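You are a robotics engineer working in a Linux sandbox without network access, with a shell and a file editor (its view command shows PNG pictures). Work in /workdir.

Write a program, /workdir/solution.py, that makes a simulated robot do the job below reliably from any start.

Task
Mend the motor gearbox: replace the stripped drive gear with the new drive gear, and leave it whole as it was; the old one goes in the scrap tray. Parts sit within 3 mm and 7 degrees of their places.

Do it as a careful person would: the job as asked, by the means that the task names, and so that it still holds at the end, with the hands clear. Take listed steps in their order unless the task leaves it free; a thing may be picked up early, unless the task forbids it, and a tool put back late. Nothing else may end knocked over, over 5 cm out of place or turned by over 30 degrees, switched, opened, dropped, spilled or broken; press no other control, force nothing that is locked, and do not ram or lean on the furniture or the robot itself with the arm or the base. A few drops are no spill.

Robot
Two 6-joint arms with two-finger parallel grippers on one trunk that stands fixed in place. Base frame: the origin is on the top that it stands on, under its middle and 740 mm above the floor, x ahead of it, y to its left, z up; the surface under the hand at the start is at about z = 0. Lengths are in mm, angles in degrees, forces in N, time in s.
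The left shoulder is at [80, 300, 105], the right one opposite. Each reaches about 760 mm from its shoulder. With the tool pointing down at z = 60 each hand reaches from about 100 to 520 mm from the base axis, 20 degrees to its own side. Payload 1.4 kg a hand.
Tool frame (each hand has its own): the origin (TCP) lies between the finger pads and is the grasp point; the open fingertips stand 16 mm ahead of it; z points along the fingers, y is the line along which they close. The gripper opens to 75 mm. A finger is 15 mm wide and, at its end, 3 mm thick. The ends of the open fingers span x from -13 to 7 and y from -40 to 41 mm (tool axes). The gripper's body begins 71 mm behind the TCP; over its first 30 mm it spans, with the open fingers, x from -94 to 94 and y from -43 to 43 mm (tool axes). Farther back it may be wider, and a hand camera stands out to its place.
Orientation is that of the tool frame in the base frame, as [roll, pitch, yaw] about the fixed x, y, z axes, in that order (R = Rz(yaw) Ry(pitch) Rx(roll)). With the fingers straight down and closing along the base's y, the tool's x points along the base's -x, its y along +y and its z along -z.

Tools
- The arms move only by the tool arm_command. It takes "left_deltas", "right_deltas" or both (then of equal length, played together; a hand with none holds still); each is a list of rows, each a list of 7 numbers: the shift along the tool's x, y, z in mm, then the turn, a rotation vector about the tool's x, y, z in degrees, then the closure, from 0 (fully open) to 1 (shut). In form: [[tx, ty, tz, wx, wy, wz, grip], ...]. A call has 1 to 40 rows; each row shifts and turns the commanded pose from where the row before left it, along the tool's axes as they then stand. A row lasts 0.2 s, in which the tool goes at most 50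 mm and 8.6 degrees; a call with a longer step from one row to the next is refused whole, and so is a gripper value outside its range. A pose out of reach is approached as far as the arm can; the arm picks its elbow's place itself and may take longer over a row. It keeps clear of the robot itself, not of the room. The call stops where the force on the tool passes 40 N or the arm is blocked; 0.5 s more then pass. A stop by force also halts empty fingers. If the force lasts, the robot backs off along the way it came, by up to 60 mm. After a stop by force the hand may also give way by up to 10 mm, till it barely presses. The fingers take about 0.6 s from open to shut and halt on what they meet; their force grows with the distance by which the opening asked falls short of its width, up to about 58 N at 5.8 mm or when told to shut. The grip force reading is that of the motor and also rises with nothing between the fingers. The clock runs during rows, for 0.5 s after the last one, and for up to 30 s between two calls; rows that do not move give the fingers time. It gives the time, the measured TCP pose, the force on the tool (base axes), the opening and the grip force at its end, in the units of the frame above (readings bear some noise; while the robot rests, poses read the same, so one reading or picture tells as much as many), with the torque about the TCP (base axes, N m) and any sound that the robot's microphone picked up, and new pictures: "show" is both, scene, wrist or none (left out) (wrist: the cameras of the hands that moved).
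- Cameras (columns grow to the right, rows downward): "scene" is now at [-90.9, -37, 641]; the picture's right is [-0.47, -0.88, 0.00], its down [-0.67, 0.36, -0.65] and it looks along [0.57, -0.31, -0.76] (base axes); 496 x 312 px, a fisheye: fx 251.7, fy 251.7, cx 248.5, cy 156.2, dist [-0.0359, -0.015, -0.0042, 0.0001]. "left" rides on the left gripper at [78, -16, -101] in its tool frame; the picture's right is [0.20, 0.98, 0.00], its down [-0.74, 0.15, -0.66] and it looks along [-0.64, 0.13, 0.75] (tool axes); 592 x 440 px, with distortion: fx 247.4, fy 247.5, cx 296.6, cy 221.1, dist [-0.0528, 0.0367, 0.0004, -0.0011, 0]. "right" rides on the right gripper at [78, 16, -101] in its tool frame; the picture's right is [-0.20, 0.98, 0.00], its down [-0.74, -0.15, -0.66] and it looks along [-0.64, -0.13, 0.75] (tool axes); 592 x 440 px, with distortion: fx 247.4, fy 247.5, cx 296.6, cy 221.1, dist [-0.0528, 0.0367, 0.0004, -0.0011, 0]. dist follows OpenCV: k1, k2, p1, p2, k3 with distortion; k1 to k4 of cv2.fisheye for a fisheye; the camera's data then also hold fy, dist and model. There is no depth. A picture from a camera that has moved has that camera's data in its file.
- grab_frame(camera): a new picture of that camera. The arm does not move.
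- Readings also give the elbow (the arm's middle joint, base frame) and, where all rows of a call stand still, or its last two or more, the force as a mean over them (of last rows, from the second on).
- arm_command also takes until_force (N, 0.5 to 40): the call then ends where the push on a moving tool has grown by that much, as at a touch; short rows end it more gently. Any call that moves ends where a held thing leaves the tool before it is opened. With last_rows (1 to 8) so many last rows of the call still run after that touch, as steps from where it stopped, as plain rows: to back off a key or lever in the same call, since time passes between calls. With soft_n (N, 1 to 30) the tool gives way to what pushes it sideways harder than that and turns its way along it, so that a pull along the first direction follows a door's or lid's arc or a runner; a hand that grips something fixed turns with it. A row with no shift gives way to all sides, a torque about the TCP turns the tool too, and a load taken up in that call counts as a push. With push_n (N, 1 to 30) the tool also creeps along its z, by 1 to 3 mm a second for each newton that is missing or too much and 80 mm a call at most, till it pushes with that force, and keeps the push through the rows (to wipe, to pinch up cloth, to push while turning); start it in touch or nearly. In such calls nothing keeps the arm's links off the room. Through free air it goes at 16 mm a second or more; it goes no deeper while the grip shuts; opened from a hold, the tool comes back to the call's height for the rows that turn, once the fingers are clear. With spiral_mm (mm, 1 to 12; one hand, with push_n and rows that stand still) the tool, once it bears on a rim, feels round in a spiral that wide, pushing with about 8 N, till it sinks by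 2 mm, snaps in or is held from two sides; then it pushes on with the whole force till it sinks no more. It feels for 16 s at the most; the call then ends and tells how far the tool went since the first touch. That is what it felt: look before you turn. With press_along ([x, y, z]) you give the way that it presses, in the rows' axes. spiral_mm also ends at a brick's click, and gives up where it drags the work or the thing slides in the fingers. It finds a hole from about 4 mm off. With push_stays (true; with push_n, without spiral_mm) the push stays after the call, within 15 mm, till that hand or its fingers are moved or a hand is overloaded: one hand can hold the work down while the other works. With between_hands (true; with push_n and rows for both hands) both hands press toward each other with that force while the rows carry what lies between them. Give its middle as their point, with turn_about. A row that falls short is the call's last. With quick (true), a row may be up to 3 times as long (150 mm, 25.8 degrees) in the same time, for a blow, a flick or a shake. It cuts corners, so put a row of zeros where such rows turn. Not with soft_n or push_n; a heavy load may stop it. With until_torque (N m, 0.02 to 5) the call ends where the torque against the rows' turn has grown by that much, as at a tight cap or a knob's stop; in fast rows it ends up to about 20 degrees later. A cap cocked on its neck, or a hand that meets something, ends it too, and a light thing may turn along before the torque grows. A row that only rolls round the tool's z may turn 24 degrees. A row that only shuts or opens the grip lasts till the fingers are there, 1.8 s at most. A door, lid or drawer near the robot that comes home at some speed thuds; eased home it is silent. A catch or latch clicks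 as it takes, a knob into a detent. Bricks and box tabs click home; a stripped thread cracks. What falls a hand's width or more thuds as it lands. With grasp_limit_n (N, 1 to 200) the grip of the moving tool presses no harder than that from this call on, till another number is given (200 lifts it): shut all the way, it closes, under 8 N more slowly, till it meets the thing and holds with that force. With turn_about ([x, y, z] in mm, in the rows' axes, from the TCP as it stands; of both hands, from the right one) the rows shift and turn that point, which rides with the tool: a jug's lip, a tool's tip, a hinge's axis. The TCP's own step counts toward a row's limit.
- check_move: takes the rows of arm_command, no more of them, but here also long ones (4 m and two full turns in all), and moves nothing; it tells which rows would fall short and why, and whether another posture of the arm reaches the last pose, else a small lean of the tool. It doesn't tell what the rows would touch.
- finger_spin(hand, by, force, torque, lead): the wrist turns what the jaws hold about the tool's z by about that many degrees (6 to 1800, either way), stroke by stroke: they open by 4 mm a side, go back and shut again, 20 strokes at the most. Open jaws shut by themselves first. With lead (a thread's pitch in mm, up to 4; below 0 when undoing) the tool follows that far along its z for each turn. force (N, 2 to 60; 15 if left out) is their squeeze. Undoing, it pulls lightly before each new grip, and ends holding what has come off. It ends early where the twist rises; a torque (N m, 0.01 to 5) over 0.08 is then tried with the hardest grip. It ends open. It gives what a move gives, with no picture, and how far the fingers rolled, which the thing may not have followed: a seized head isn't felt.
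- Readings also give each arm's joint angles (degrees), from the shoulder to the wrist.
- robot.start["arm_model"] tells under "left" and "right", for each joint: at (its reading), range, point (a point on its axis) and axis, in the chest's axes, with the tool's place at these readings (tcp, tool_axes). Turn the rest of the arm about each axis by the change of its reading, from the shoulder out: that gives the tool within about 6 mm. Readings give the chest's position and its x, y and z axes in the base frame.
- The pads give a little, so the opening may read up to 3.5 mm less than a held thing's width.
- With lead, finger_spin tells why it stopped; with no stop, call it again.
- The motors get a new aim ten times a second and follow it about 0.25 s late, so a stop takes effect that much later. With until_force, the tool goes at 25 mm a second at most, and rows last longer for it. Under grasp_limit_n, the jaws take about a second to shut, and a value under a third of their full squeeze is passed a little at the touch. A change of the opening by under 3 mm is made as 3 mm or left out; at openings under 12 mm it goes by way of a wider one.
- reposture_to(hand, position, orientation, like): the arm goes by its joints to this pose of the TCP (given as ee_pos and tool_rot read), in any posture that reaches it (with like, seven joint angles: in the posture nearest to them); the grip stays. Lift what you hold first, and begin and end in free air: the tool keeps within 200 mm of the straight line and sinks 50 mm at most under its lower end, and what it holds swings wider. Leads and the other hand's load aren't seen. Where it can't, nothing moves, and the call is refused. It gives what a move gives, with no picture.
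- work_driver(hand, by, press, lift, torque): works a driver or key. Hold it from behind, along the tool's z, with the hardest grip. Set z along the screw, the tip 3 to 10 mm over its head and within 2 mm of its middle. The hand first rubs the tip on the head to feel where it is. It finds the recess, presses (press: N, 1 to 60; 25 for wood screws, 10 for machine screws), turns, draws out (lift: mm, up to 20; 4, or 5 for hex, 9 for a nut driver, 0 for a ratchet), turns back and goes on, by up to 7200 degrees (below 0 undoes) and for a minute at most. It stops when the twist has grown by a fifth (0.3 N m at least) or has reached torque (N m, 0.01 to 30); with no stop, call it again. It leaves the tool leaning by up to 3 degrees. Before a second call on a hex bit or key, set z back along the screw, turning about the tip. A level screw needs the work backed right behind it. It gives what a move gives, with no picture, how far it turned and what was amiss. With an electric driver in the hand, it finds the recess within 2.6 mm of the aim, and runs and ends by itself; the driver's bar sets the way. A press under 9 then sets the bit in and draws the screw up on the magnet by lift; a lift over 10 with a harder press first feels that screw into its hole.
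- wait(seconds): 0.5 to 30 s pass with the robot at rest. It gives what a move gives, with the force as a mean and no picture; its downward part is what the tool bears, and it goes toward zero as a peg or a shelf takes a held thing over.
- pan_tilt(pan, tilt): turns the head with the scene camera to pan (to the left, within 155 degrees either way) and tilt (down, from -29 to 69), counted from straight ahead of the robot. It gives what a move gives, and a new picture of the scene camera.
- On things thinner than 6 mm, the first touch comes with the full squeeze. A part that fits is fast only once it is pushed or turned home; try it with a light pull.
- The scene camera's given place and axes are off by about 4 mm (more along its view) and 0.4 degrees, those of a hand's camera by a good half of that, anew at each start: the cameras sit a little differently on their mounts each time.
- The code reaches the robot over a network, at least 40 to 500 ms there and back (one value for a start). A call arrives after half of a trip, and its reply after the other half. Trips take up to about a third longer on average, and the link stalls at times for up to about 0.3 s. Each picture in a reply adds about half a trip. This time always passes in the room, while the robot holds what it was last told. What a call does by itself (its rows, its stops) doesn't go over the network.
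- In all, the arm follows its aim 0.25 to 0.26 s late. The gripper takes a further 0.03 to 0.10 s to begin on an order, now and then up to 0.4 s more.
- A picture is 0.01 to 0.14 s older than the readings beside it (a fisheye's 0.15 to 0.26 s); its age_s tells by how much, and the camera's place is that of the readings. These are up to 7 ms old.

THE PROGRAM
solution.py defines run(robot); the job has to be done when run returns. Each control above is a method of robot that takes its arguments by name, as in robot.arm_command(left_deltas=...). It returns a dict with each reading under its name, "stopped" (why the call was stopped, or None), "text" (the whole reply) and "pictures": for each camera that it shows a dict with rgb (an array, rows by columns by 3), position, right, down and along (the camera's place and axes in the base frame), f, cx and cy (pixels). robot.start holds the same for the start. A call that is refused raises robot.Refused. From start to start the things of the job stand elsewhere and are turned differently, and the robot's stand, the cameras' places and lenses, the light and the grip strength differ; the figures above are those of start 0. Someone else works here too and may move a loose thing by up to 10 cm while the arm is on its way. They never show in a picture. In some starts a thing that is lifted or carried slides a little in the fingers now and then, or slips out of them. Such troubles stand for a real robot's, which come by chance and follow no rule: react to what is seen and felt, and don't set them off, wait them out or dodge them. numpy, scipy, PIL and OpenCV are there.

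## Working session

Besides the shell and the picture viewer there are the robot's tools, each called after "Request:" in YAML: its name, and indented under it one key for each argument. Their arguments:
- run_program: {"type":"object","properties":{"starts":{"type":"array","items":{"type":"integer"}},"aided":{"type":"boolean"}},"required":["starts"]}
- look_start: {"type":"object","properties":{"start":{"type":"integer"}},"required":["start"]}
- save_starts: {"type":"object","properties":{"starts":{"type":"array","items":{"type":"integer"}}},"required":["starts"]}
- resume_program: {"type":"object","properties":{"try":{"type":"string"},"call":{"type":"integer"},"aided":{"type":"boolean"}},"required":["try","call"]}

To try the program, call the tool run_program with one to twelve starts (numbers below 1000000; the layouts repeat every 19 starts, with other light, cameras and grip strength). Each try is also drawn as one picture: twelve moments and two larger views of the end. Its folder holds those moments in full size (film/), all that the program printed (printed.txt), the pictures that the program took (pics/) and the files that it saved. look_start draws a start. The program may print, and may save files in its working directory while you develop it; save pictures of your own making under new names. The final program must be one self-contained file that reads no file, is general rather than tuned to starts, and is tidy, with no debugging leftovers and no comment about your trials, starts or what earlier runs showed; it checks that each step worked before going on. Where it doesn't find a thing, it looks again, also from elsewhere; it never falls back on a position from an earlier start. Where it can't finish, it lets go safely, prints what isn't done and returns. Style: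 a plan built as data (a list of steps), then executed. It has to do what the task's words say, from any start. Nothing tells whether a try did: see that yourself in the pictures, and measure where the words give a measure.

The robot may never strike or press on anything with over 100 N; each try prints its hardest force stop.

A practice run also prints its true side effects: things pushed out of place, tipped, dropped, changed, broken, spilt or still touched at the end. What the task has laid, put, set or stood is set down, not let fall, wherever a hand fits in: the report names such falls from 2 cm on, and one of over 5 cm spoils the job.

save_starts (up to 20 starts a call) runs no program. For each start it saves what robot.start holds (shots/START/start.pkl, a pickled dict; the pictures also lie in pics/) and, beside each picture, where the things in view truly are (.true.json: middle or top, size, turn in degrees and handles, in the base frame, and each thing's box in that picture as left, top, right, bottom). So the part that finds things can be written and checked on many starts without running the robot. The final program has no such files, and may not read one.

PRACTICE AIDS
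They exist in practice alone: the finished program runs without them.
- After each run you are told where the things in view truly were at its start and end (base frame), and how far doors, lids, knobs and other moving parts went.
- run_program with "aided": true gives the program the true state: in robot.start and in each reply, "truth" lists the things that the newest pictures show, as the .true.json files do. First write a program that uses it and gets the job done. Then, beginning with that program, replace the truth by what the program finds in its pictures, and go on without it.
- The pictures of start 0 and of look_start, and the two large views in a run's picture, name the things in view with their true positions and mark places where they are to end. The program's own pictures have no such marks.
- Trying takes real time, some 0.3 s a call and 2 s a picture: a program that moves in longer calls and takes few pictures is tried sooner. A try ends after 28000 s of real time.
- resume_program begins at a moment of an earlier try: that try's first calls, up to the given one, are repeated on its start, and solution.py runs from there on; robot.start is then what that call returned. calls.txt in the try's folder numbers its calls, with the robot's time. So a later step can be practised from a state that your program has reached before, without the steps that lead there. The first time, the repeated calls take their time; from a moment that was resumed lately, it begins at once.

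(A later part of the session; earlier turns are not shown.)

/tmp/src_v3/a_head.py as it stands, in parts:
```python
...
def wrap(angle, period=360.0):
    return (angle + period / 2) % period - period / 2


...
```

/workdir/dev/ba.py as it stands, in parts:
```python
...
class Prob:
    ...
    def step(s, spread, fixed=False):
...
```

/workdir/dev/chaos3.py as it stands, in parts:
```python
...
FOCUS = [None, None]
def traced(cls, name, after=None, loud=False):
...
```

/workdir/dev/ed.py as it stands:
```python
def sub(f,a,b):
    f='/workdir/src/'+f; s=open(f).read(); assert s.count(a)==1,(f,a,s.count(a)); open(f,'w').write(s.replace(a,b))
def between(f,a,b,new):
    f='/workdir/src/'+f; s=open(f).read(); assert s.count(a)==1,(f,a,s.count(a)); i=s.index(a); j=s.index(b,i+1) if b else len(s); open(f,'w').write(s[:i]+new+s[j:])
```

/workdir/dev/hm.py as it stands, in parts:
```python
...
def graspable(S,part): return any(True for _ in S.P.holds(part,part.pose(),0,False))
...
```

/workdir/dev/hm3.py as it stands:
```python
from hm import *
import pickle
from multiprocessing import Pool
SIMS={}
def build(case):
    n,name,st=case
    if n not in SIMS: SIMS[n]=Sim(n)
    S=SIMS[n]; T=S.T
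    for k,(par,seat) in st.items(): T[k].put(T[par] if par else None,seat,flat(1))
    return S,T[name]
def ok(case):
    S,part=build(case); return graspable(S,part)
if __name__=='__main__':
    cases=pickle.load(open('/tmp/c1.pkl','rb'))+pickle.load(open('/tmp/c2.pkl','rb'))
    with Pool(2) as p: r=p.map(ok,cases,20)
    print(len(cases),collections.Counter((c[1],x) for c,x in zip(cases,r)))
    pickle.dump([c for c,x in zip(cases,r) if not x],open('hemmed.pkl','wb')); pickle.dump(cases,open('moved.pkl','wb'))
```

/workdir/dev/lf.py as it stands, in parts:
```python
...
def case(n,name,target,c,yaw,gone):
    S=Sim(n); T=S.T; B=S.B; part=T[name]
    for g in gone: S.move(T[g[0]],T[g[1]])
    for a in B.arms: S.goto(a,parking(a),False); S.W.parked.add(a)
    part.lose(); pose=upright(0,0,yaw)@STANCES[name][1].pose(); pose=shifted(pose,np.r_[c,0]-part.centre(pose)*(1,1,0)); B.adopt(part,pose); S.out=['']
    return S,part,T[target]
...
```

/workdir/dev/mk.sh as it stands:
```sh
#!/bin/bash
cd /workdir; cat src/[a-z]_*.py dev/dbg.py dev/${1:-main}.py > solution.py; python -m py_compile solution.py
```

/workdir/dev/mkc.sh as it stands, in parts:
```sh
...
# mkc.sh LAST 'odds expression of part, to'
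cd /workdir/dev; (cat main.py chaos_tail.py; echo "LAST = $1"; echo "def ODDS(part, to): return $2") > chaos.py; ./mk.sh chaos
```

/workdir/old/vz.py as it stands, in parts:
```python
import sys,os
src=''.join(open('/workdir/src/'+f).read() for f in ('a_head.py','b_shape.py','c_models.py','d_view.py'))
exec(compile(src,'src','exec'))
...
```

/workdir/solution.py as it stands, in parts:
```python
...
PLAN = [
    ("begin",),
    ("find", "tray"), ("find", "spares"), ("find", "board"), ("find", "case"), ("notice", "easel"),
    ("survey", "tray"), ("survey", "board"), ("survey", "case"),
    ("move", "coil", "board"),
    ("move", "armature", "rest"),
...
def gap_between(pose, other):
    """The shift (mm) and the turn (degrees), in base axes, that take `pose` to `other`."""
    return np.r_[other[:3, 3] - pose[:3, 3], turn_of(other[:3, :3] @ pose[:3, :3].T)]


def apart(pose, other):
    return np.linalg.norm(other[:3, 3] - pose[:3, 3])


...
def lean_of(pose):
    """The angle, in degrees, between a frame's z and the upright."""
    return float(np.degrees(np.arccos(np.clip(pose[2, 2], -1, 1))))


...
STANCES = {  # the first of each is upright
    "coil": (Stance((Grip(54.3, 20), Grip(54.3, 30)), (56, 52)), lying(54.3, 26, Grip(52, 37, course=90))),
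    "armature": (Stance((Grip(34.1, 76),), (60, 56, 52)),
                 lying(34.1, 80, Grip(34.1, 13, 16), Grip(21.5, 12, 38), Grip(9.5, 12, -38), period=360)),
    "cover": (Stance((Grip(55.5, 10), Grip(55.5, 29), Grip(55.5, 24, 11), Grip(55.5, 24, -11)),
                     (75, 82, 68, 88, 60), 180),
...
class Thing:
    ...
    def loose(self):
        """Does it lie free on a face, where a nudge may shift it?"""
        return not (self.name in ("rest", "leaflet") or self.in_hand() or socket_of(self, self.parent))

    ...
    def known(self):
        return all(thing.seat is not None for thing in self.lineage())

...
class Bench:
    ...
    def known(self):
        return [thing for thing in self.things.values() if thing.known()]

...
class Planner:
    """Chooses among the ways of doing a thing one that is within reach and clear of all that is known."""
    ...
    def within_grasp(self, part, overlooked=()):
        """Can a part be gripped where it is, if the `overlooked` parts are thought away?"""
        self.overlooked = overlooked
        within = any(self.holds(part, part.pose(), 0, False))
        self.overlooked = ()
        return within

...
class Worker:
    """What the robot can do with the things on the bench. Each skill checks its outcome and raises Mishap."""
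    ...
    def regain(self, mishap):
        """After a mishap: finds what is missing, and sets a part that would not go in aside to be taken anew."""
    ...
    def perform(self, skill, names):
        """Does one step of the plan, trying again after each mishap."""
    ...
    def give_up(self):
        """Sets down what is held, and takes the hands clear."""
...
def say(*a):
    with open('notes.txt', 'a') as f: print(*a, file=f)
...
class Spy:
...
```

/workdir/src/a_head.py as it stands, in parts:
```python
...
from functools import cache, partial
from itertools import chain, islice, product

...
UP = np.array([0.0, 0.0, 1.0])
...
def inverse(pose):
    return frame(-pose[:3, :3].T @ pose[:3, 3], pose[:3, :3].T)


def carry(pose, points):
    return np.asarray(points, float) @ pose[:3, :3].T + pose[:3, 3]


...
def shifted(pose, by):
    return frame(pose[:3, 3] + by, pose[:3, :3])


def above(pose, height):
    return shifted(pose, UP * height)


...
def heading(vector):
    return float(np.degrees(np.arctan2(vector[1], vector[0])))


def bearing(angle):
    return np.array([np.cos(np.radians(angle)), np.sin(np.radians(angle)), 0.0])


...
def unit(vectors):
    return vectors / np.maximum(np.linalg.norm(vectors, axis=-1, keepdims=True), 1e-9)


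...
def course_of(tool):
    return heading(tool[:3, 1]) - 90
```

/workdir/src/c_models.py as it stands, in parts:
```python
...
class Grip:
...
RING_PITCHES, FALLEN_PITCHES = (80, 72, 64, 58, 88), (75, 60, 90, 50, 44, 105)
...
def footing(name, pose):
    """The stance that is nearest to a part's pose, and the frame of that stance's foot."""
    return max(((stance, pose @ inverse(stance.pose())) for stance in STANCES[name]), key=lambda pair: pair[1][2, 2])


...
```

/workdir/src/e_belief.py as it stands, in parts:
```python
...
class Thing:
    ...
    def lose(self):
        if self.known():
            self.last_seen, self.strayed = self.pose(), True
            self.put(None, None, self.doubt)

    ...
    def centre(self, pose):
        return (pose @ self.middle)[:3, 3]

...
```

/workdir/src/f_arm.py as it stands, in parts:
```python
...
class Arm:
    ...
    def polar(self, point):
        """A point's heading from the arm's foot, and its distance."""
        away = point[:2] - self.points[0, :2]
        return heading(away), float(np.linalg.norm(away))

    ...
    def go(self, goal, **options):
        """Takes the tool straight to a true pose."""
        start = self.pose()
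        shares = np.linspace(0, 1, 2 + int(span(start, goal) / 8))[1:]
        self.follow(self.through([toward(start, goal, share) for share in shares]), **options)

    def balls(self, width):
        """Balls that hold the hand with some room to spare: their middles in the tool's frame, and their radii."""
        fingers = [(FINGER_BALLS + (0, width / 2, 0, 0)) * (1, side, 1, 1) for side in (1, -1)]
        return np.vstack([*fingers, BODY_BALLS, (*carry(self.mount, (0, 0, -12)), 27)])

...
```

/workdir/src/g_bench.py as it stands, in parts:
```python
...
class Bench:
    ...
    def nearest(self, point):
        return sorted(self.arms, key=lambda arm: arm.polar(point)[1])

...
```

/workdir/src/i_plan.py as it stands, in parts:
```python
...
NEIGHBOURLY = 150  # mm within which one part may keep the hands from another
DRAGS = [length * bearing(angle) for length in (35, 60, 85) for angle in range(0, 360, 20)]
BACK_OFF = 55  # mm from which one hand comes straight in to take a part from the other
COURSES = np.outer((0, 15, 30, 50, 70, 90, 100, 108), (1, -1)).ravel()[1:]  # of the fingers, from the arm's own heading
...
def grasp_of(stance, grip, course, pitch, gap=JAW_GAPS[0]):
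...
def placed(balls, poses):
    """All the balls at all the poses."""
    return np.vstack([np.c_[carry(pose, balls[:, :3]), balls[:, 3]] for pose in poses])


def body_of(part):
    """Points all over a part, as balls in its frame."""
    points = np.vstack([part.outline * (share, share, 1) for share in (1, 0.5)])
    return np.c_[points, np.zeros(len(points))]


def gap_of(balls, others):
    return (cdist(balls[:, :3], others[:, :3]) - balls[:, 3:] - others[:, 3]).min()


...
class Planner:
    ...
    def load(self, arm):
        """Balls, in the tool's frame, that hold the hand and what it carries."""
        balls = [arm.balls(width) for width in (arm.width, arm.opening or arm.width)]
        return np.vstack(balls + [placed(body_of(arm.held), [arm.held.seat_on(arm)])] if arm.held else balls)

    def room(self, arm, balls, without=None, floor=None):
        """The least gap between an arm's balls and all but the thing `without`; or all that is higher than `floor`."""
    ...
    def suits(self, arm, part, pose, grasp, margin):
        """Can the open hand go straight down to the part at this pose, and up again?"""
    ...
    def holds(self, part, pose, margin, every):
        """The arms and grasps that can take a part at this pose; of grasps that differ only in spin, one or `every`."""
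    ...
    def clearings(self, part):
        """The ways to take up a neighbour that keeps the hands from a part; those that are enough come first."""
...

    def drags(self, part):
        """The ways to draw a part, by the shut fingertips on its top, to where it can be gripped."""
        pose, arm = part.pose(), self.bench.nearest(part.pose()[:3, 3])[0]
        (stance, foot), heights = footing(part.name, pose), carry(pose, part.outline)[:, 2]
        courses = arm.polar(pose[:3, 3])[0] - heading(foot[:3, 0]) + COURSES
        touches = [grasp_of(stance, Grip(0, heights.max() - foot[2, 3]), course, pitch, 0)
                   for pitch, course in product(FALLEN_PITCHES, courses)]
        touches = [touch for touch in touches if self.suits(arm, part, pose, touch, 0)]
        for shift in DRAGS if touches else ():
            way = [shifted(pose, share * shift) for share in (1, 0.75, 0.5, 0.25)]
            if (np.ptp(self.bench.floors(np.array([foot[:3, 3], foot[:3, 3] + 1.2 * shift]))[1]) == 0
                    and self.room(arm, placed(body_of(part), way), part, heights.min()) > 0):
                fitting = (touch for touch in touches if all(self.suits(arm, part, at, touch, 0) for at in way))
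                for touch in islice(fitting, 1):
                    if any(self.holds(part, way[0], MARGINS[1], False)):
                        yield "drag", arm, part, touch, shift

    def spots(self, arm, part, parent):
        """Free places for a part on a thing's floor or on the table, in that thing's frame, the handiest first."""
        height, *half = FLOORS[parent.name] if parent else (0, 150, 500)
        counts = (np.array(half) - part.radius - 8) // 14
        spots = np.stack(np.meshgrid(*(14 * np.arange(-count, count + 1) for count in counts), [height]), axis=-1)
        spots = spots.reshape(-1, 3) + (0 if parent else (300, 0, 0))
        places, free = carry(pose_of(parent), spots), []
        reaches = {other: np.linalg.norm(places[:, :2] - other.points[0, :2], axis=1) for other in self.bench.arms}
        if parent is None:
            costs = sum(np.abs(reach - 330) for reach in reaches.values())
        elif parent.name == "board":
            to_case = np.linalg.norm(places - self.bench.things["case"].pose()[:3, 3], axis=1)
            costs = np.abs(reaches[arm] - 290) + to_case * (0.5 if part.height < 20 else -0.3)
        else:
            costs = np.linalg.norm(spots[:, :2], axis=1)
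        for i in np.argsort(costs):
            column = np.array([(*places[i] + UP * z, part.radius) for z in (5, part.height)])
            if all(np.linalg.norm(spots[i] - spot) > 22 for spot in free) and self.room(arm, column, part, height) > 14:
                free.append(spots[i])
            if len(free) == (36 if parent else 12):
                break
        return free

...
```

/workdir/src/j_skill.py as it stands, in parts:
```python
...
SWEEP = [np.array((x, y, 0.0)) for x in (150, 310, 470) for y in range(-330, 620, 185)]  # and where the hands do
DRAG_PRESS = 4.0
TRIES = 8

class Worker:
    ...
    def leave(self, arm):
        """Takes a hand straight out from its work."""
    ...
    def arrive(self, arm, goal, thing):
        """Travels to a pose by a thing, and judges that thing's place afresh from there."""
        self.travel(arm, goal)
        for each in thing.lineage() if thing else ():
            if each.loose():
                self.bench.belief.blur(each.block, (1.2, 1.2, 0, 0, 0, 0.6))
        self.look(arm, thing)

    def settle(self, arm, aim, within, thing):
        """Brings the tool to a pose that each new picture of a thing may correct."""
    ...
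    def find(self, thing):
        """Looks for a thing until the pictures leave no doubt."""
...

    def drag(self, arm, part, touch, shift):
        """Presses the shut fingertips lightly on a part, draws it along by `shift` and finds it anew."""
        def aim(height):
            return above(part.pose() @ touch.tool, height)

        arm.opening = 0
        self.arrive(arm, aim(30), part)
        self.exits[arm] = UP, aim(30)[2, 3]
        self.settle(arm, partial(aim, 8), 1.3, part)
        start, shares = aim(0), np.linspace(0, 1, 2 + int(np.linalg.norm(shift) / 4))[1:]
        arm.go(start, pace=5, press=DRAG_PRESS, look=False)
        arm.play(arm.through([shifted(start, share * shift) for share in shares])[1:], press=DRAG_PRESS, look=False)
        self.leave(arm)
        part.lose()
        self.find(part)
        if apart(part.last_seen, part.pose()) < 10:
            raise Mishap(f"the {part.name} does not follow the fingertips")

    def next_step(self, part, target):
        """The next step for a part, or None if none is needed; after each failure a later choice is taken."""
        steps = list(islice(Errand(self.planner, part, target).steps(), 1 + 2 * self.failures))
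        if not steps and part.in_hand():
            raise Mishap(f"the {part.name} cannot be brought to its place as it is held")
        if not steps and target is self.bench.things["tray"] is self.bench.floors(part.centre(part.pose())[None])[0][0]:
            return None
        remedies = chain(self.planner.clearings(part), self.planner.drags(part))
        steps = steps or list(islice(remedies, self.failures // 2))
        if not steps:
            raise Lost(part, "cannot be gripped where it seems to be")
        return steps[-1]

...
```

Request:
run_program:
  starts: [76,79,80,85]
  aided: true

```text
start 76: the program ran to its end; ended at 1043 s after 210 calls; force stops 0; side effects: none; picture: runs/027_start76/film.png
truly, at the start (base frame, mm): drill gear case middle [366.0, 107.0, 51.0], turned -71.0 degrees; drive gear middle [340.0, -53.0, 22.0], turned -100.0 degrees; armature middle [370.0, 95.0, 125.0], turned -71.0 degrees; field coil middle [370.0, 95.0, 136.0], turned -71.0 degrees; gear cover middle [366.0, 107.0, 86.0], turned -71.0 degrees; scrap top [268.0, -213.0, 4.0], turned -56.0 degrees; scrap tray middle [268.0, -213.0, 14.0], turned -56.0 degrees; strip-down board middle [238.0, 415.0, 33.0], turned -88.0 degrees; gearbox leaflet middle [565.0, 123.0, 133.0], turned -90.0 degrees; spares board middle [345.0, -54.0, 13.0], turned -100.0 degrees
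truly, at the end (base frame, mm): drill gear case middle [366.0, 107.0, 51.0], turned -71.0 degrees; drive gear middle [340.0, -53.0, 22.0], turned -100.0 degrees; armature middle [300.0, 410.0, 80.0], turned -14.0 degrees; field coil middle [248.0, 513.0, 35.0], turned 10.0 degrees; gear cover middle [366.0, 107.0, 86.0], turned -71.0 degrees; scrap top [268.0, -213.0, 4.0], turned -56.0 degrees; strip-down board middle [238.0, 416.0, 33.0], turned -88.0 degrees; scrap tray middle [268.0, -213.0, 14.0], turned -56.0 degrees; spares board middle [345.0, -54.0, 13.0], turned -100.0 degrees
#52 heard: pop
#103 find spacer (array([310., 498.,  15.]), 'lean 67', 'yaw 74', None)
#87 DRAG spacer pitch 74 dir 34 asked [16. 49.] got [3. 8. 5.] lean 67 on board [-76.  71.  14.]
   chaos: the spacer does not follow the fingertips
#103 move spacer case - the spacer cannot be gripped where it seems to be
move spacer to case: the spacer cannot be gripped where it seems to be
#106 find spacer (array([311., 500.,  19.]), 'lean 90', 'yaw -90', None)
#127 put right (None, array([202.,   0.,   0.]), 0)
#127 set_aside right 
#129 find spacer (array([201.,   2.,   4.]), 'lean 0', 'yaw 162', None)
#129 hand_over left 
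   OK spacer case 38 calls
#148 find ratchet (array([318., 374.,  13.]), 'lean 0', 'yaw -75', None)
#141 DRAG ratchet pitch 43 dir -28 asked [59. 62.] got [47. 56.  0.] lean 0 on board [44. 77.  9.]
   OK ratchet case 12 calls
#166 find bearing (array([214., 328.,  13.]), 'lean 0', 'yaw -100', None)
#160 DRAG bearing pitch 74 dir 112 asked [-104.   30.] got [-99.  23.   0.] lean 0 on board [ 87. -28.   9.]
   OK bearing case 11 calls
#185 find cover (array([226., 433.,  33.]), 'lean 0', 'yaw -12', None)
#177 DRAG cover pitch 74 dir -150 asked [ 38. -71.] got [ 2.  4. -0.] lean 0 on board [-17. -13.   9.]
   chaos: the cover does not follow the fingertips
#201 feel left 2 
#206 heard: snap
   OK cover case 24 calls
calls 210 time 1042.6 cpu 487

start 79: the program ran to its end; ended at 699 s after 166 calls; force stops 0; side effects: none; picture: runs/027_start79/film.png
truly, at the start (base frame, mm): drill gear case middle [369.0, 160.0, 51.0], turned -58.0 degrees; drive gear middle [374.0, 6.0, 22.0], turned -89.0 degrees; armature middle [376.0, 149.0, 125.0], turned -58.0 degrees; field coil middle [376.0, 149.0, 136.0], turned -58.0 degrees; gear cover middle [369.0, 160.0, 86.0], turned -58.0 degrees; scrap top [388.0, -164.0, 4.0], turned -91.0 degrees; scrap tray middle [388.0, -164.0, 14.0], turned -91.0 degrees; strip-down board middle [253.0, 426.0, 33.0], turned -86.0 degrees; gearbox leaflet middle [571.0, 126.0, 133.0], turned -91.0 degrees; spares board middle [379.0, 6.0, 13.0], turned -89.0 degrees
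truly, at the end (base frame, mm): drill gear case middle [369.0, 160.0, 51.0], turned -58.0 degrees; drive gear middle [374.0, 6.0, 22.0], turned -89.0 degrees; armature middle [315.0, 422.0, 80.0], turned -7.0 degrees; field coil middle [245.0, 523.0, 35.0], turned 17.0 degrees; gear cover middle [369.0, 160.0, 86.0], turned -58.0 degrees; scrap top [388.0, -164.0, 4.0], turned -91.0 degrees; strip-down board middle [253.0, 426.0, 33.0], turned -86.0 degrees; scrap tray middle [388.0, -164.0, 14.0], turned -91.0 degrees; spares board middle [379.0, 6.0, 13.0], turned -89.0 degrees
#49 heard: pop
   OK spacer case 14 calls
#106 find ratchet (array([212., 347.,  13.]), 'lean 0', 'yaw 81', None)
#100 DRAG ratchet pitch 74 dir -150 asked [-86.  20.] got [-76.  17.   0.] lean 0 on board [ 77. -47.   9.]
   OK ratchet case 12 calls
#125 find bearing (array([230., 327.,  13.]), 'lean 0', 'yaw 95', None)
#118 DRAG bearing pitch 74 dir 118 asked [-103.   14.] got [-100.    9.   -0.] lean 0 on board [ 98. -29.   9.]
   OK bearing case 12 calls
#145 find cover (array([240., 440.,  33.]), 'lean 0', 'yaw 8', None)
#137 DRAG cover pitch 74 dir -7 asked [55. 32.] got [1. 1. 0.] lean 0 on board [-13. -14.   9.]
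   chaos: the cover does not follow the fingertips
#162 heard: snap
   OK cover case 20 calls
calls 166 time 698.9 cpu 296

start 80: the program ran to its end; ended at 1013 s after 224 calls; force stops 0; side effects: none; picture: runs/027_start80/film.png
truly, at the start (base frame, mm): drill gear case middle [260.0, 101.0, 51.0], turned -61.0 degrees; drive gear middle [357.0, -56.0, 22.0], turned -87.0 degrees; armature middle [266.0, 89.0, 125.0], turned -61.0 degrees; field coil middle [266.0, 89.0, 136.0], turned -61.0 degrees; gear cover middle [260.0, 101.0, 86.0], turned -61.0 degrees; scrap top [379.0, -206.0, 4.0], turned -99.0 degrees; scrap tray middle [379.0, -206.0, 14.0], turned -99.0 degrees; strip-down board middle [341.0, 404.0, 33.0], turned -88.0 degrees; gearbox leaflet middle [592.0, 110.0, 133.0], turned -94.0 degrees; spares board middle [362.0, -56.0, 13.0], turned -87.0 degrees
truly, at the end (base frame, mm): drill gear case middle [260.0, 101.0, 51.0], turned -61.0 degrees; drive gear middle [357.0, -56.0, 22.0], turned -87.0 degrees; armature middle [403.0, 399.0, 80.0], turned -3.0 degrees; field coil middle [311.0, 459.0, 35.0], turned 15.0 degrees; gear cover middle [260.0, 101.0, 86.0], turned -60.0 degrees; scrap top [379.0, -206.0, 4.0], turned -99.0 degrees; strip-down board middle [341.0, 404.0, 33.0], turned -88.0 degrees; scrap tray middle [379.0, -206.0, 14.0], turned -99.0 degrees; spares board middle [362.0, -56.0, 13.0], turned -87.0 degrees
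#45 heard: pop
#90 find spacer (array([335., 518.,  19.]), 'lean 90', 'yaw -15', None)
#82 DRAG spacer pitch 74 dir -46 asked [ 93. -10.] got [19.  0. 10.] lean 90 on board [-112.    4.   19.]
#96 heard: thud
#96 put left - the spacer slipped from the fingers
move spacer to case: the spacer slipped from the fingers
#105 find spacer (array([360., 262.,  10.]), 'lean 90', 'yaw -134', None)
#105 move spacer case - the spacer cannot be gripped where it seems to be
move spacer to case: the spacer cannot be gripped where it seems to be
#107 find spacer (array([360., 262.,  10.]), 'lean 90', 'yaw -7', None)
#117 put left (None, array([202., -28.,   0.]), 0)
#117 set_aside left 
#132 find spacer (array([190.,  40.,   4.]), 'lean 0', 'yaw 149', None)
#132 put left (None, array([187.,  43.,   4.]), 24)
   OK spacer case 55 calls
#154 find ratchet (array([328., 507.,  16.]), 'lean 1', 'yaw 138', None)
#145 DRAG ratchet pitch 74 dir 96 asked [-52.  41.] got [-36.  30.   4.] lean 0 on board [-101.   -8.   13.]
#160 take left ratchet - the ratchet slipped from the fingers
move ratchet to case: the ratchet slipped from the fingers
#163 find ratchet (array([330., 510.,  13.]), 'lean 0', 'yaw 18', None)
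   OK ratchet case 21 calls
#182 find bearing (array([336., 320.,  13.]), 'lean 0', 'yaw 25', None)
#175 DRAG bearing pitch 74 dir 165 asked [-87.  24.] got [-77.  22.   0.] lean 0 on board [87. -7.  9.]
   OK bearing case 11 calls
#202 find cover (array([206., -27.,  24.]), 'lean 0', 'yaw -69', None)
#193 DRAG cover pitch 74 dir 145 asked [-100.  -53.] got [3. 2. 0.] lean 0 on board [ 429. -150.    0.]
   chaos: the cover does not follow the fingertips
#220 heard: snap
   OK cover case 21 calls
calls 224 time 1012.5 cpu 475

start 85: the program ran to its end; ended at 1194 s after 218 calls; force stops 0; side effects: none; picture: runs/027_start85/film.png
truly, at the start (base frame, mm): drill gear case middle [287.0, 115.0, 51.0], turned -116.0 degrees; drive gear middle [338.0, -41.0, 22.0], turned -89.0 degrees; armature middle [281.0, 104.0, 125.0], turned -116.0 degrees; field coil middle [281.0, 104.0, 136.0], turned -116.0 degrees; gear cover middle [287.0, 115.0, 86.0], turned -116.0 degrees; scrap top [410.0, -209.0, 4.0], turned -96.0 degrees; scrap tray middle [410.0, -209.0, 14.0], turned -96.0 degrees; strip-down board middle [270.0, 414.0, 33.0], turned -96.0 degrees; gearbox leaflet middle [572.0, 127.0, 133.0], turned -96.0 degrees; spares board middle [343.0, -41.0, 13.0], turned -89.0 degrees
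truly, at the end (base frame, mm): drill gear case middle [287.0, 115.0, 51.0], turned -116.0 degrees; drive gear middle [338.0, -41.0, 22.0], turned -89.0 degrees; armature middle [331.0, 400.0, 80.0], turned -53.0 degrees; field coil middle [266.0, 512.0, 35.0], turned -28.0 degrees; gear cover middle [287.0, 115.0, 86.0], turned -115.0 degrees; scrap top [410.0, -209.0, 4.0], turned -96.0 degrees; strip-down board middle [270.0, 414.0, 33.0], turned -96.0 degrees; scrap tray middle [410.0, -209.0, 14.0], turned -96.0 degrees; spares board middle [343.0, -41.0, 13.0], turned -89.0 degrees
#48 heard: pop
#95 find spacer (array([243., 402.,  19.]), 'lean 90', 'yaw -168', None)
#86 DRAG spacer pitch 74 dir 96 asked [-79. -58.] got [ -9. -12.  10.] lean 89 on board [ 13. -22.  19.]
#95 move spacer case - the spacer cannot be gripped where it seems to be
move spacer to case: the spacer cannot be gripped where it seems to be
#103 find spacer (array([243., 403.,  19.]), 'lean 90', 'yaw -151', None)
#103 move spacer case - the spacer cannot be gripped where it seems to be
move spacer to case: the spacer cannot be gripped where it seems to be
#106 find spacer (array([243., 402.,  19.]), 'lean 90', 'yaw -168', None)
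#115 find spacer (array([252., 384.,  19.]), 'lean 90', 'yaw -161', None)
#106 DRAG spacer pitch 60 dir 61 asked [46. 39.] got [  9. -18.   0.] lean 89 on board [ 30. -11.  19.]
#127 find spacer (array([260., 364.,  19.]), 'lean 90', 'yaw -178', None)
#115 DRAG spacer pitch 60 dir 6 asked [30. 52.] got [  8. -19.   0.] lean 89 on board [48. -1. 19.]
#134 find spacer (array([250., 353.,  13.]), 'lean 0', 'yaw 43', None)
#127 DRAG spacer pitch 75 dir 171 asked [-10. -59.] got [-13. -13. -10.] lean 0 on board [ 63. -12.   9.]
   OK spacer case 51 calls
#154 find ratchet (array([233., 366.,  13.]), 'lean 0', 'yaw 9', None)
#146 DRAG ratchet pitch 75 dir -150 asked [ -9. -99.] got [-13. -94.  -0.] lean 0 on board [ 52. -31.   9.]
   OK ratchet case 13 calls
#174 find bearing (array([290., 446.,  13.]), 'lean 0', 'yaw 73', None)
#167 DRAG bearing pitch 50 dir -172 asked [-62. -28.] got [-58. -30.   0.] lean 0 on board [-34.  16.   9.]
   OK bearing case 13 calls
#195 find cover (array([302., 326.,  33.]), 'lean 0', 'yaw 56', None)
#187 DRAG cover pitch 75 dir 13 asked [52. 19.] got [1. 1. 0.] lean 0 on board [84. 42.  9.]
   chaos: the cover does not follow the fingertips
#214 heard: snap
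   OK cover case 22 calls
calls 218 time 1194.1 cpu 619
```

```bash
cd /workdir/dev; rm -rf ../old/src_drag; cp -r ../src ../old/src_drag; cat > /tmp/e.py <<'EOF'
import sys; sys.path.insert(0,'/workdir/dev')
from ed import *
sub('i_plan.py','''DRAGS = [length * bearing(angle) for length in (35, 60, 85) for angle in range(0, 360, 20)]
''','''SHOVES = [length * bearing(angle) for length in (30, 55, 80) for angle in range(0, 360, 20)]
''')
between('i_plan.py','''    def drags(self, part):''','''    def spots(self''','''    def touches(self, arm, part, shift):
        """The poses of the shut hand, just behind a part, from which it can push that part along by `shift`."""
        pose, body = part.pose(), placed(body_of(part), [part.pose()])
        stance, foot = footing(part.name, pose)
        for pitch, course in product(FALLEN_PITCHES, arm.polar(pose[:3, 3])[0] - heading(foot[:3, 0]) + COURSES[::2]):
            touch = grasp_of(stance, Grip(0, stance.grips[0].toe), course, pitch, 0)
            behind = (shifted(pose, -by * unit(shift)) for by in range(90, 0, -2))
            clear = list(takewhile(lambda at: gap_of(placed(arm.balls(0), [at @ touch.tool]), body) > 1, behind))
            way = [shifted(at, share * shift) for at in clear[-1:] for share in (0, 1, 0.5)]
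            if way and all(self.suits(arm, part, at, touch, 0) for at in way):
                yield way[0] @ touch.tool

    def shoves(self, part):
        """The ways to push a part over its floor to where it can be gripped."""
        pose, arm = part.pose(), self.bench.nearest(part.pose()[:3, 3])[0]
        for shift in SHOVES:
            way = [shifted(pose, share * shift) for share in (1.2, 0.8, 0.5, 0.25)]
            floors = self.bench.floors(np.array([part.centre(pose), part.centre(way[0])]))[1]
            if floors[0] == floors[1] and self.room(arm, placed(body_of(part), way), part, floors[0]) > 0:
                for touch in islice(self.touches(arm, part, shift), 1):
                    if any(self.holds(part, way[1], 0, False)):
                        yield "shove", arm, part, inverse(pose) @ touch, shift

''')
between('j_skill.py','''    def drag(self, arm''','''    def next_step(self''','''    def shove(self, arm, part, touch, shift):
        """Brings the shut fingers down behind a part, pushes it along by `shift` and finds it anew."""
        def aim(height):
            return above(part.pose() @ touch, height)

        arm.opening, rise = 0, max(30, part.height + 5)
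        self.arrive(arm, aim(rise), part)
        self.settle(arm, partial(aim, rise), 3, part)
        self.exits[arm] = UP, aim(rise)[2, 3]
        self.settle(arm, partial(aim, 0), 1.3, part)
        goal = shifted(aim(0), shift)
        part.lose()
        arm.go(goal, pace=5, look=False)
        arm.go(shifted(goal, -6 * unit(shift)), look=False)
        self.leave(arm)
        self.find(part)

''')
sub('j_skill.py','self.planner.drags(part)','self.planner.shoves(part)')
sub('j_skill.py','''DRAG_PRESS = 4.0
''','')
sub('a_head.py','chain, islice, product','chain, islice, product, takewhile')
EOF
python /tmp/e.py; cat > hm7.py <<'EOF'
from hm3 import *
def one(case):
    S,part=build(case); T=S.T; arm=S.B.arms[0]; P=S.P
    if graspable(S,part): return 'grip','',part.name
    if next(P.clearings(part),None): return 'room','',part.name
    t0=time.time(); d=next(P.shoves(part),None)
    if d:
        tool=part.pose()@d[3]; d='len %.0f dir %d course %d pitch %d back %.0f'%(np.linalg.norm(d[4]),wrap(heading(d[4])-course_of(tool)),wrap(course_of(tool)-arm.polar(tool[:3,3])[0]),np.degrees(np.arctan2(-tool[2,2],tool[:3,2]@bearing(course_of(tool)))),np.linalg.norm(d[3][:2,3]))
    k='shove' if d else 'NONE'
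    return k,'%2d %-8s %s reach %d %s %s %.0fs'%(case[0],part.name,carry(inverse(T['board'].pose()),part.pose()[:3,3]).round()[:2],arm.polar(part.pose()[:3,3])[1],k,d,time.time()-t0),part.name
if __name__=='__main__':
    with Pool(2) as p: r=p.map(one,pickle.load(open(sys.argv[1],'rb')),4)
    for k,l,_ in sorted(r):
        if l: print(l)
    print(sorted(collections.Counter((n=='cover',k) for k,l,n in r).items()))
EOF
export OMP_NUM_THREADS=1; time PYTHONPATH=.:$PYTHONPATH timeout 1500 python hm7.py hemmed.pkl
```

```text
 0 cover    [-43.  58.] reach 284 NONE None 1s
 0 spacer   [-18.  90.] reach 300 NONE None 7s
 3 spacer   [18. 92.] reach 307 NONE None 4s
 7 bearing  [-20.  89.] reach 358 NONE None 8s
 8 bearing  [42. 88.] reach 345 NONE None 6s
 9 cover    [-53.  53.] reach 312 NONE None 3s
11 ratchet  [42. 85.] reach 291 NONE None 4s
12 cover    [-17.  12.] reach 250 NONE None 4s
12 cover    [-27.   4.] reach 246 NONE None 5s
 0 cover    [ 46. -20.] reach 174 shove len 30 dir 86 course -63 pitch 90 back 50 1s
 0 cover    [ 80. -21.] reach 163 shove len 30 dir 117 course -79 pitch 105 back 42 0s
 0 cover    [44. 11.] reach 203 shove len 30 dir 129 course -34 pitch 74 back 54 0s
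 0 cover    [46. -4.] reach 188 shove len 30 dir 128 course -56 pitch 74 back 46 1s
 0 cover    [50. -8.] reach 183 shove len 55 dir -10 course -107 pitch 74 back 61 10s
 0 cover    [53. 26.] reach 215 shove len 30 dir 143 course 9 pitch 59 back 71 2s
 0 cover    [58.  9.] reach 197 shove len 55 dir -66 course -60 pitch 49 back 42 11s
 0 cover    [63. -5.] reach 182 shove len 30 dir -26 course -87 pitch 74 back 58 5s
 0 cover    [64. -7.] reach 180 shove len 30 dir 133 course -54 pitch 74 back 50 3s
 0 cover    [64. 11.] reach 198 shove len 30 dir 154 course -35 pitch 74 back 58 2s
 0 cover    [77. 23.] reach 207 shove len 30 dir -120 course -34 pitch 105 back 50 6s
 1 cover    [10.  2.] reach 260 shove len 30 dir 130 course -37 pitch 74 back 54 0s
 1 cover    [29.  8.] reach 265 shove len 30 dir 134 course -18 pitch 74 back 58 0s
 1 cover    [59. 50.] reach 309 shove len 55 dir -120 course -33 pitch 105 back 50 7s
 2 cover    [ 7. -1.] reach 221 shove len 30 dir 113 course -34 pitch 74 back 59 0s
 3 cover    [ 39. -11.] reach 203 shove len 30 dir 124 course -56 pitch 74 back 51 0s
 3 cover    [ 63. -22.] reach 186 shove len 30 dir 90 course -90 pitch 74 back 56 1s
 3 cover    [ 68. -27.] reach 179 shove len 30 dir -28 course -69 pitch 74 back 60 4s
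 3 cover    [-50.  51.] reach 299 shove len 80 dir -106 course -71 pitch 50 back 60 3s
 3 cover    [45. -5.] reach 207 shove len 30 dir 126 course -56 pitch 74 back 52 0s
 3 cover    [46. 11.] reach 222 shove len 30 dir 128 course -16 pitch 74 back 54 0s
 3 cover    [48.  9.] reach 219 shove len 30 dir 109 course -18 pitch 74 back 45 0s
 3 cover    [61. -1.] reach 206 shove len 30 dir -28 course -46 pitch 74 back 60 7s
 3 cover    [64. 23.] reach 228 shove len 30 dir -101 course -26 pitch 44 back 53 6s
 3 cover    [65.  9.] reach 215 shove len 30 dir -66 course -41 pitch 49 back 44 7s
 3 cover    [70. 39.] reach 243 shove len 30 dir -123 course -33 pitch 105 back 51 4s
 4 cover    [31.  4.] reach 295 shove len 30 dir 125 course 10 pitch 49 back 72 0s
 4 cover    [33. 12.] reach 302 shove len 30 dir 121 course -4 pitch 59 back 61 0s
 4 cover    [58. 45.] reach 331 shove len 55 dir 151 course 5 pitch 49 back 77 5s
 4 cover    [67. 47.] reach 332 shove len 30 dir -116 course -51 pitch 105 back 50 2s
 5 cover    [ 63. -36.] reach 176 shove len 30 dir 123 course -91 pitch 74 back 55 1s
 5 cover    [ 85. -20.] reach 180 shove len 55 dir -18 course -70 pitch 74 back 63 9s
 5 cover    [53. -3.] reach 209 shove len 30 dir 115 course -58 pitch 74 back 51 0s
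 5 cover    [62.  2.] reach 209 shove len 30 dir 118 course -58 pitch 74 back 51 1s
 5 cover    [63. -7.] reach 201 shove len 55 dir 137 course -55 pitch 74 back 50 8s
 5 cover    [63. 49.] reach 252 shove len 30 dir -86 course -11 pitch 43 back 51 5s
 5 cover    [64. -5.] reach 203 shove len 30 dir -21 course -87 pitch 74 back 62 6s
 5 cover    [65. 48.] reach 250 shove len 30 dir -86 course -12 pitch 43 back 53 5s
 5 cover    [68.  4.] reach 209 shove len 30 dir 120 course -57 pitch 74 back 51 1s
 6 cover    [66. 58.] reach 307 shove len 55 dir 139 course 7 pitch 60 back 67 3s
 6 cover    [68. 36.] reach 286 shove len 30 dir 118 course 9 pitch 74 back 55 0s
 6 cover    [69. 58.] reach 307 shove len 30 dir -150 course -47 pitch 105 back 46 2s
 7 cover    [24.  2.] reach 270 shove len 30 dir 119 course 11 pitch 60 back 69 1s
 7 cover    [25.  0.] reach 268 shove len 30 dir 109 course -18 pitch 74 back 55 0s
 7 cover    [31. 13.] reach 281 shove len 30 dir -119 course -12 pitch 44 back 72 3s
 7 cover    [33. 12.] reach 281 shove len 30 dir 141 course 8 pitch 49 back 78 1s
 8 cover    [-21.  12.] reach 295 shove len 30 dir -151 course -18 pitch 49 back 77 1s
 8 cover    [65. 62.] reach 314 shove len 55 dir -138 course -66 pitch 105 back 44 4s
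 8 cover    [67. 63.] reach 315 shove len 30 dir -157 course -46 pitch 90 back 41 0s
 9 cover    [ 38. -13.] reach 208 shove len 30 dir 108 course -58 pitch 74 back 57 0s
 9 cover    [ 46. -21.] reach 197 shove len 30 dir 108 course -57 pitch 74 back 55 1s
 9 cover    [ 72. -20.] reach 187 shove len 55 dir -23 course -68 pitch 74 back 60 7s
 9 cover    [ 72. -23.] reach 184 shove len 55 dir -24 course -69 pitch 74 back 60 7s
 9 cover    [-40.  33.] reach 288 shove len 55 dir 58 course -25 pitch 49 back 51 3s
 9 cover    [-42.  42.] reach 297 shove len 30 dir 44 course -10 pitch 44 back 51 1s
 9 cover    [-50.  35.] reach 296 shove len 30 dir -12 course -3 pitch 74 back 73 0s
 9 cover    [44.  4.] reach 220 shove len 30 dir 111 course -37 pitch 74 back 51 0s
 9 cover    [68. 41.] reach 247 shove len 30 dir -74 course -25 pitch 44 back 45 4s
 9 cover    [80. -8.] reach 196 shove len 30 dir -100 course -41 pitch 49 back 51 5s
 9 cover    [81.  9.] reach 212 shove len 30 dir -78 course -75 pitch 105 back 61 7s
10 cover    [68. 63.] reach 279 shove len 30 dir -162 course -45 pitch 105 back 40 1s
11 cover    [-21.   5.] reach 232 shove len 30 dir -155 course -29 pitch 43 back 80 2s
11 cover    [-21. -11.] reach 217 shove len 30 dir 143 course -31 pitch 44 back 71 1s
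12 cover    [-28.  18.] reach 260 shove len 30 dir -103 course -88 pitch 44 back 64 1s
12 cover    [-5.  3.] reach 239 shove len 30 dir 110 course 13 pitch 44 back 63 1s
12 cover    [75. 45.] reach 274 shove len 30 dir 149 course 4 pitch 74 back 52 1s
13 cover    [ 24. -16.] reach 223 shove len 30 dir 53 course -49 pitch 74 back 64 1s
13 cover    [ 26. -24.] reach 216 shove len 30 dir 32 course -58 pitch 74 back 68 1s
13 cover    [ 59. -31.] reach 190 shove len 30 dir 88 course -105 pitch 74 back 54 0s
13 cover    [-10.   7.] reach 264 shove len 30 dir -108 course -87 pitch 43 back 66 1s
14 cover    [-16.  12.] reach 251 shove len 30 dir -149 course -19 pitch 49 back 79 3s
14 cover    [-30.   5.] reach 252 shove len 30 dir -158 course -28 pitch 49 back 76 1s
14 cover    [-8.  2.] reach 239 shove len 30 dir 96 course 12 pitch 49 back 52 1s
15 cover    [25. -1.] reach 240 shove len 30 dir 103 course -17 pitch 74 back 53 0s
15 cover    [26. 10.] reach 251 shove len 30 dir 108 course -1 pitch 74 back 59 1s
15 cover    [34. -7.] reach 236 shove len 30 dir 95 course 13 pitch 74 back 58 1s
16 cover    [62. 61.] reach 296 shove len 55 dir -140 course -30 pitch 105 back 46 6s
17 cover    [11.  5.] reach 233 shove len 30 dir 109 course 14 pitch 49 back 64 2s
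[((False, 'NONE'), 5), ((False, 'grip'), 8), ((False, 'room'), 54), ((True, 'NONE'), 4), ((True, 'room'), 2), ((True, 'shove'), 78)]
real	6m18.666s
user	12m12.708s
sys	0m0.387s
```

```bash
cd /workdir/dev; cat > chaos3_tail.py <<'EOF'
# ---- practice only: pushes parts into hemmed places, to try the push and the recovery
def told_shove(s, arm, part, touch, shift, _shove=Worker.shove):
    p0 = part.pose(); tool = p0 @ touch; FOCUS[:] = part, None; say('>> shove', part.name, '#%d' % SPY.n); n = SPY.n
    try: _shove(s, arm, part, touch, shift)
    finally:
        if part.known(): print('#%d SHOVE' % n, part.name, 'pitch %d' % np.degrees(np.arctan2(-tool[2, 2], tool[:3, 2] @ bearing(course_of(tool)))), 'dir %d' % wrap(heading(shift) - course_of(tool)), 'back %d' % np.linalg.norm(touch[:2, 3]), 'asked', shift[:2].round(), 'got', gap_between(p0, part.pose())[[0, 1, 2, 5]].round(), 'lean %d' % lean_of(part.pose()), 'on board', carry(inverse(s.bench.things['board'].pose()), part.pose()[:3, 3]).round())
Worker.shove = told_shove
traced(Worker, 'set_aside', lambda s, r, *a: '', loud=lambda *a: True)
HEM = [None]
_holds = Planner.holds
def holds(s, part, pose, *a):
    if HEM[0] is part and any(t.name in STANCES and t is not part and t.loose() and t not in s.overlooked and apart(t.pose(), pose) < HEM[1] for t in s.bench.known()): return iter(())
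    return _holds(s, part, pose, *a)
Planner.holds = holds
def hem(w, part):
    P = w.planner; keep, real = SHOVES[:], P.holds
    SHOVES[:] = [CH.uniform(40, 120) * bearing(CH.uniform(0, 360)) for _ in range(40)]
    def bad(part, pose, margin, every): return [True] if P.bench.arms[0].polar(pose[:3, 3])[1] < 158 or not any(real(part, pose, 0, False)) else []
    P.holds = bad; step = next(P.shoves(part), None)
    if step is None:
        P.holds = lambda *a: [True]; step = next(P.shoves(part), None)
    del P.holds; SHOVES[:] = keep
    if step: w.shove(*step[1:])
def run(robot):
    global SPY, CH
    SPY = Spy(robot); CH = np.random.default_rng(int(abs(robot.start['pictures']['scene']['position'][0]) * 1000)); w = Worker(SPY); T = w.bench.things
    for number, (skill, *names) in enumerate(PLAN):
        if names and ('gear' in names[0] or names[0] in ('spacer', 'ratchet')) or names in (['armature', 'case'], ['coil', 'case']): continue
        due = skill == 'move' and names[1] == 'case'; HEM[:] = [None]
        try:
            if due:
                part = T[names[0]]
                for k in range(2 if part.name == 'cover' else 1):
                    try:
                        w.failures = 0
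                        if w.planner.within_grasp(part): hem(w, part)
                    except Mishap as m: print('   chaos:', m); w.regain(m)
                if part.name == 'bearing' and CH.random() < 0.5: HEM[:] = part, min(149, 1 + min(apart(part.pose(), T[k].pose()) for k in ('cover', 'coil')))
            n0 = SPY.n; w.perform(skill, names)
            if due: print('   OK', *names, SPY.n - n0, 'calls')
        except Stuck as reason:
            print('   FAILED', *names, reason); w.give_up(); break
    print('calls', SPY.n, 'time', SPY.last.get('time_s'), 'cpu %.0f' % time.process_time())
EOF
cat main.py chaos3_tail.py > chaos3.py; ./mk.sh chaos3; cd /tmp && python -c "import runpy; print(runpy.run_path('/workdir/solution.py')['run'])"
```

```text
<function run at 0x7f9b686e3240>
```

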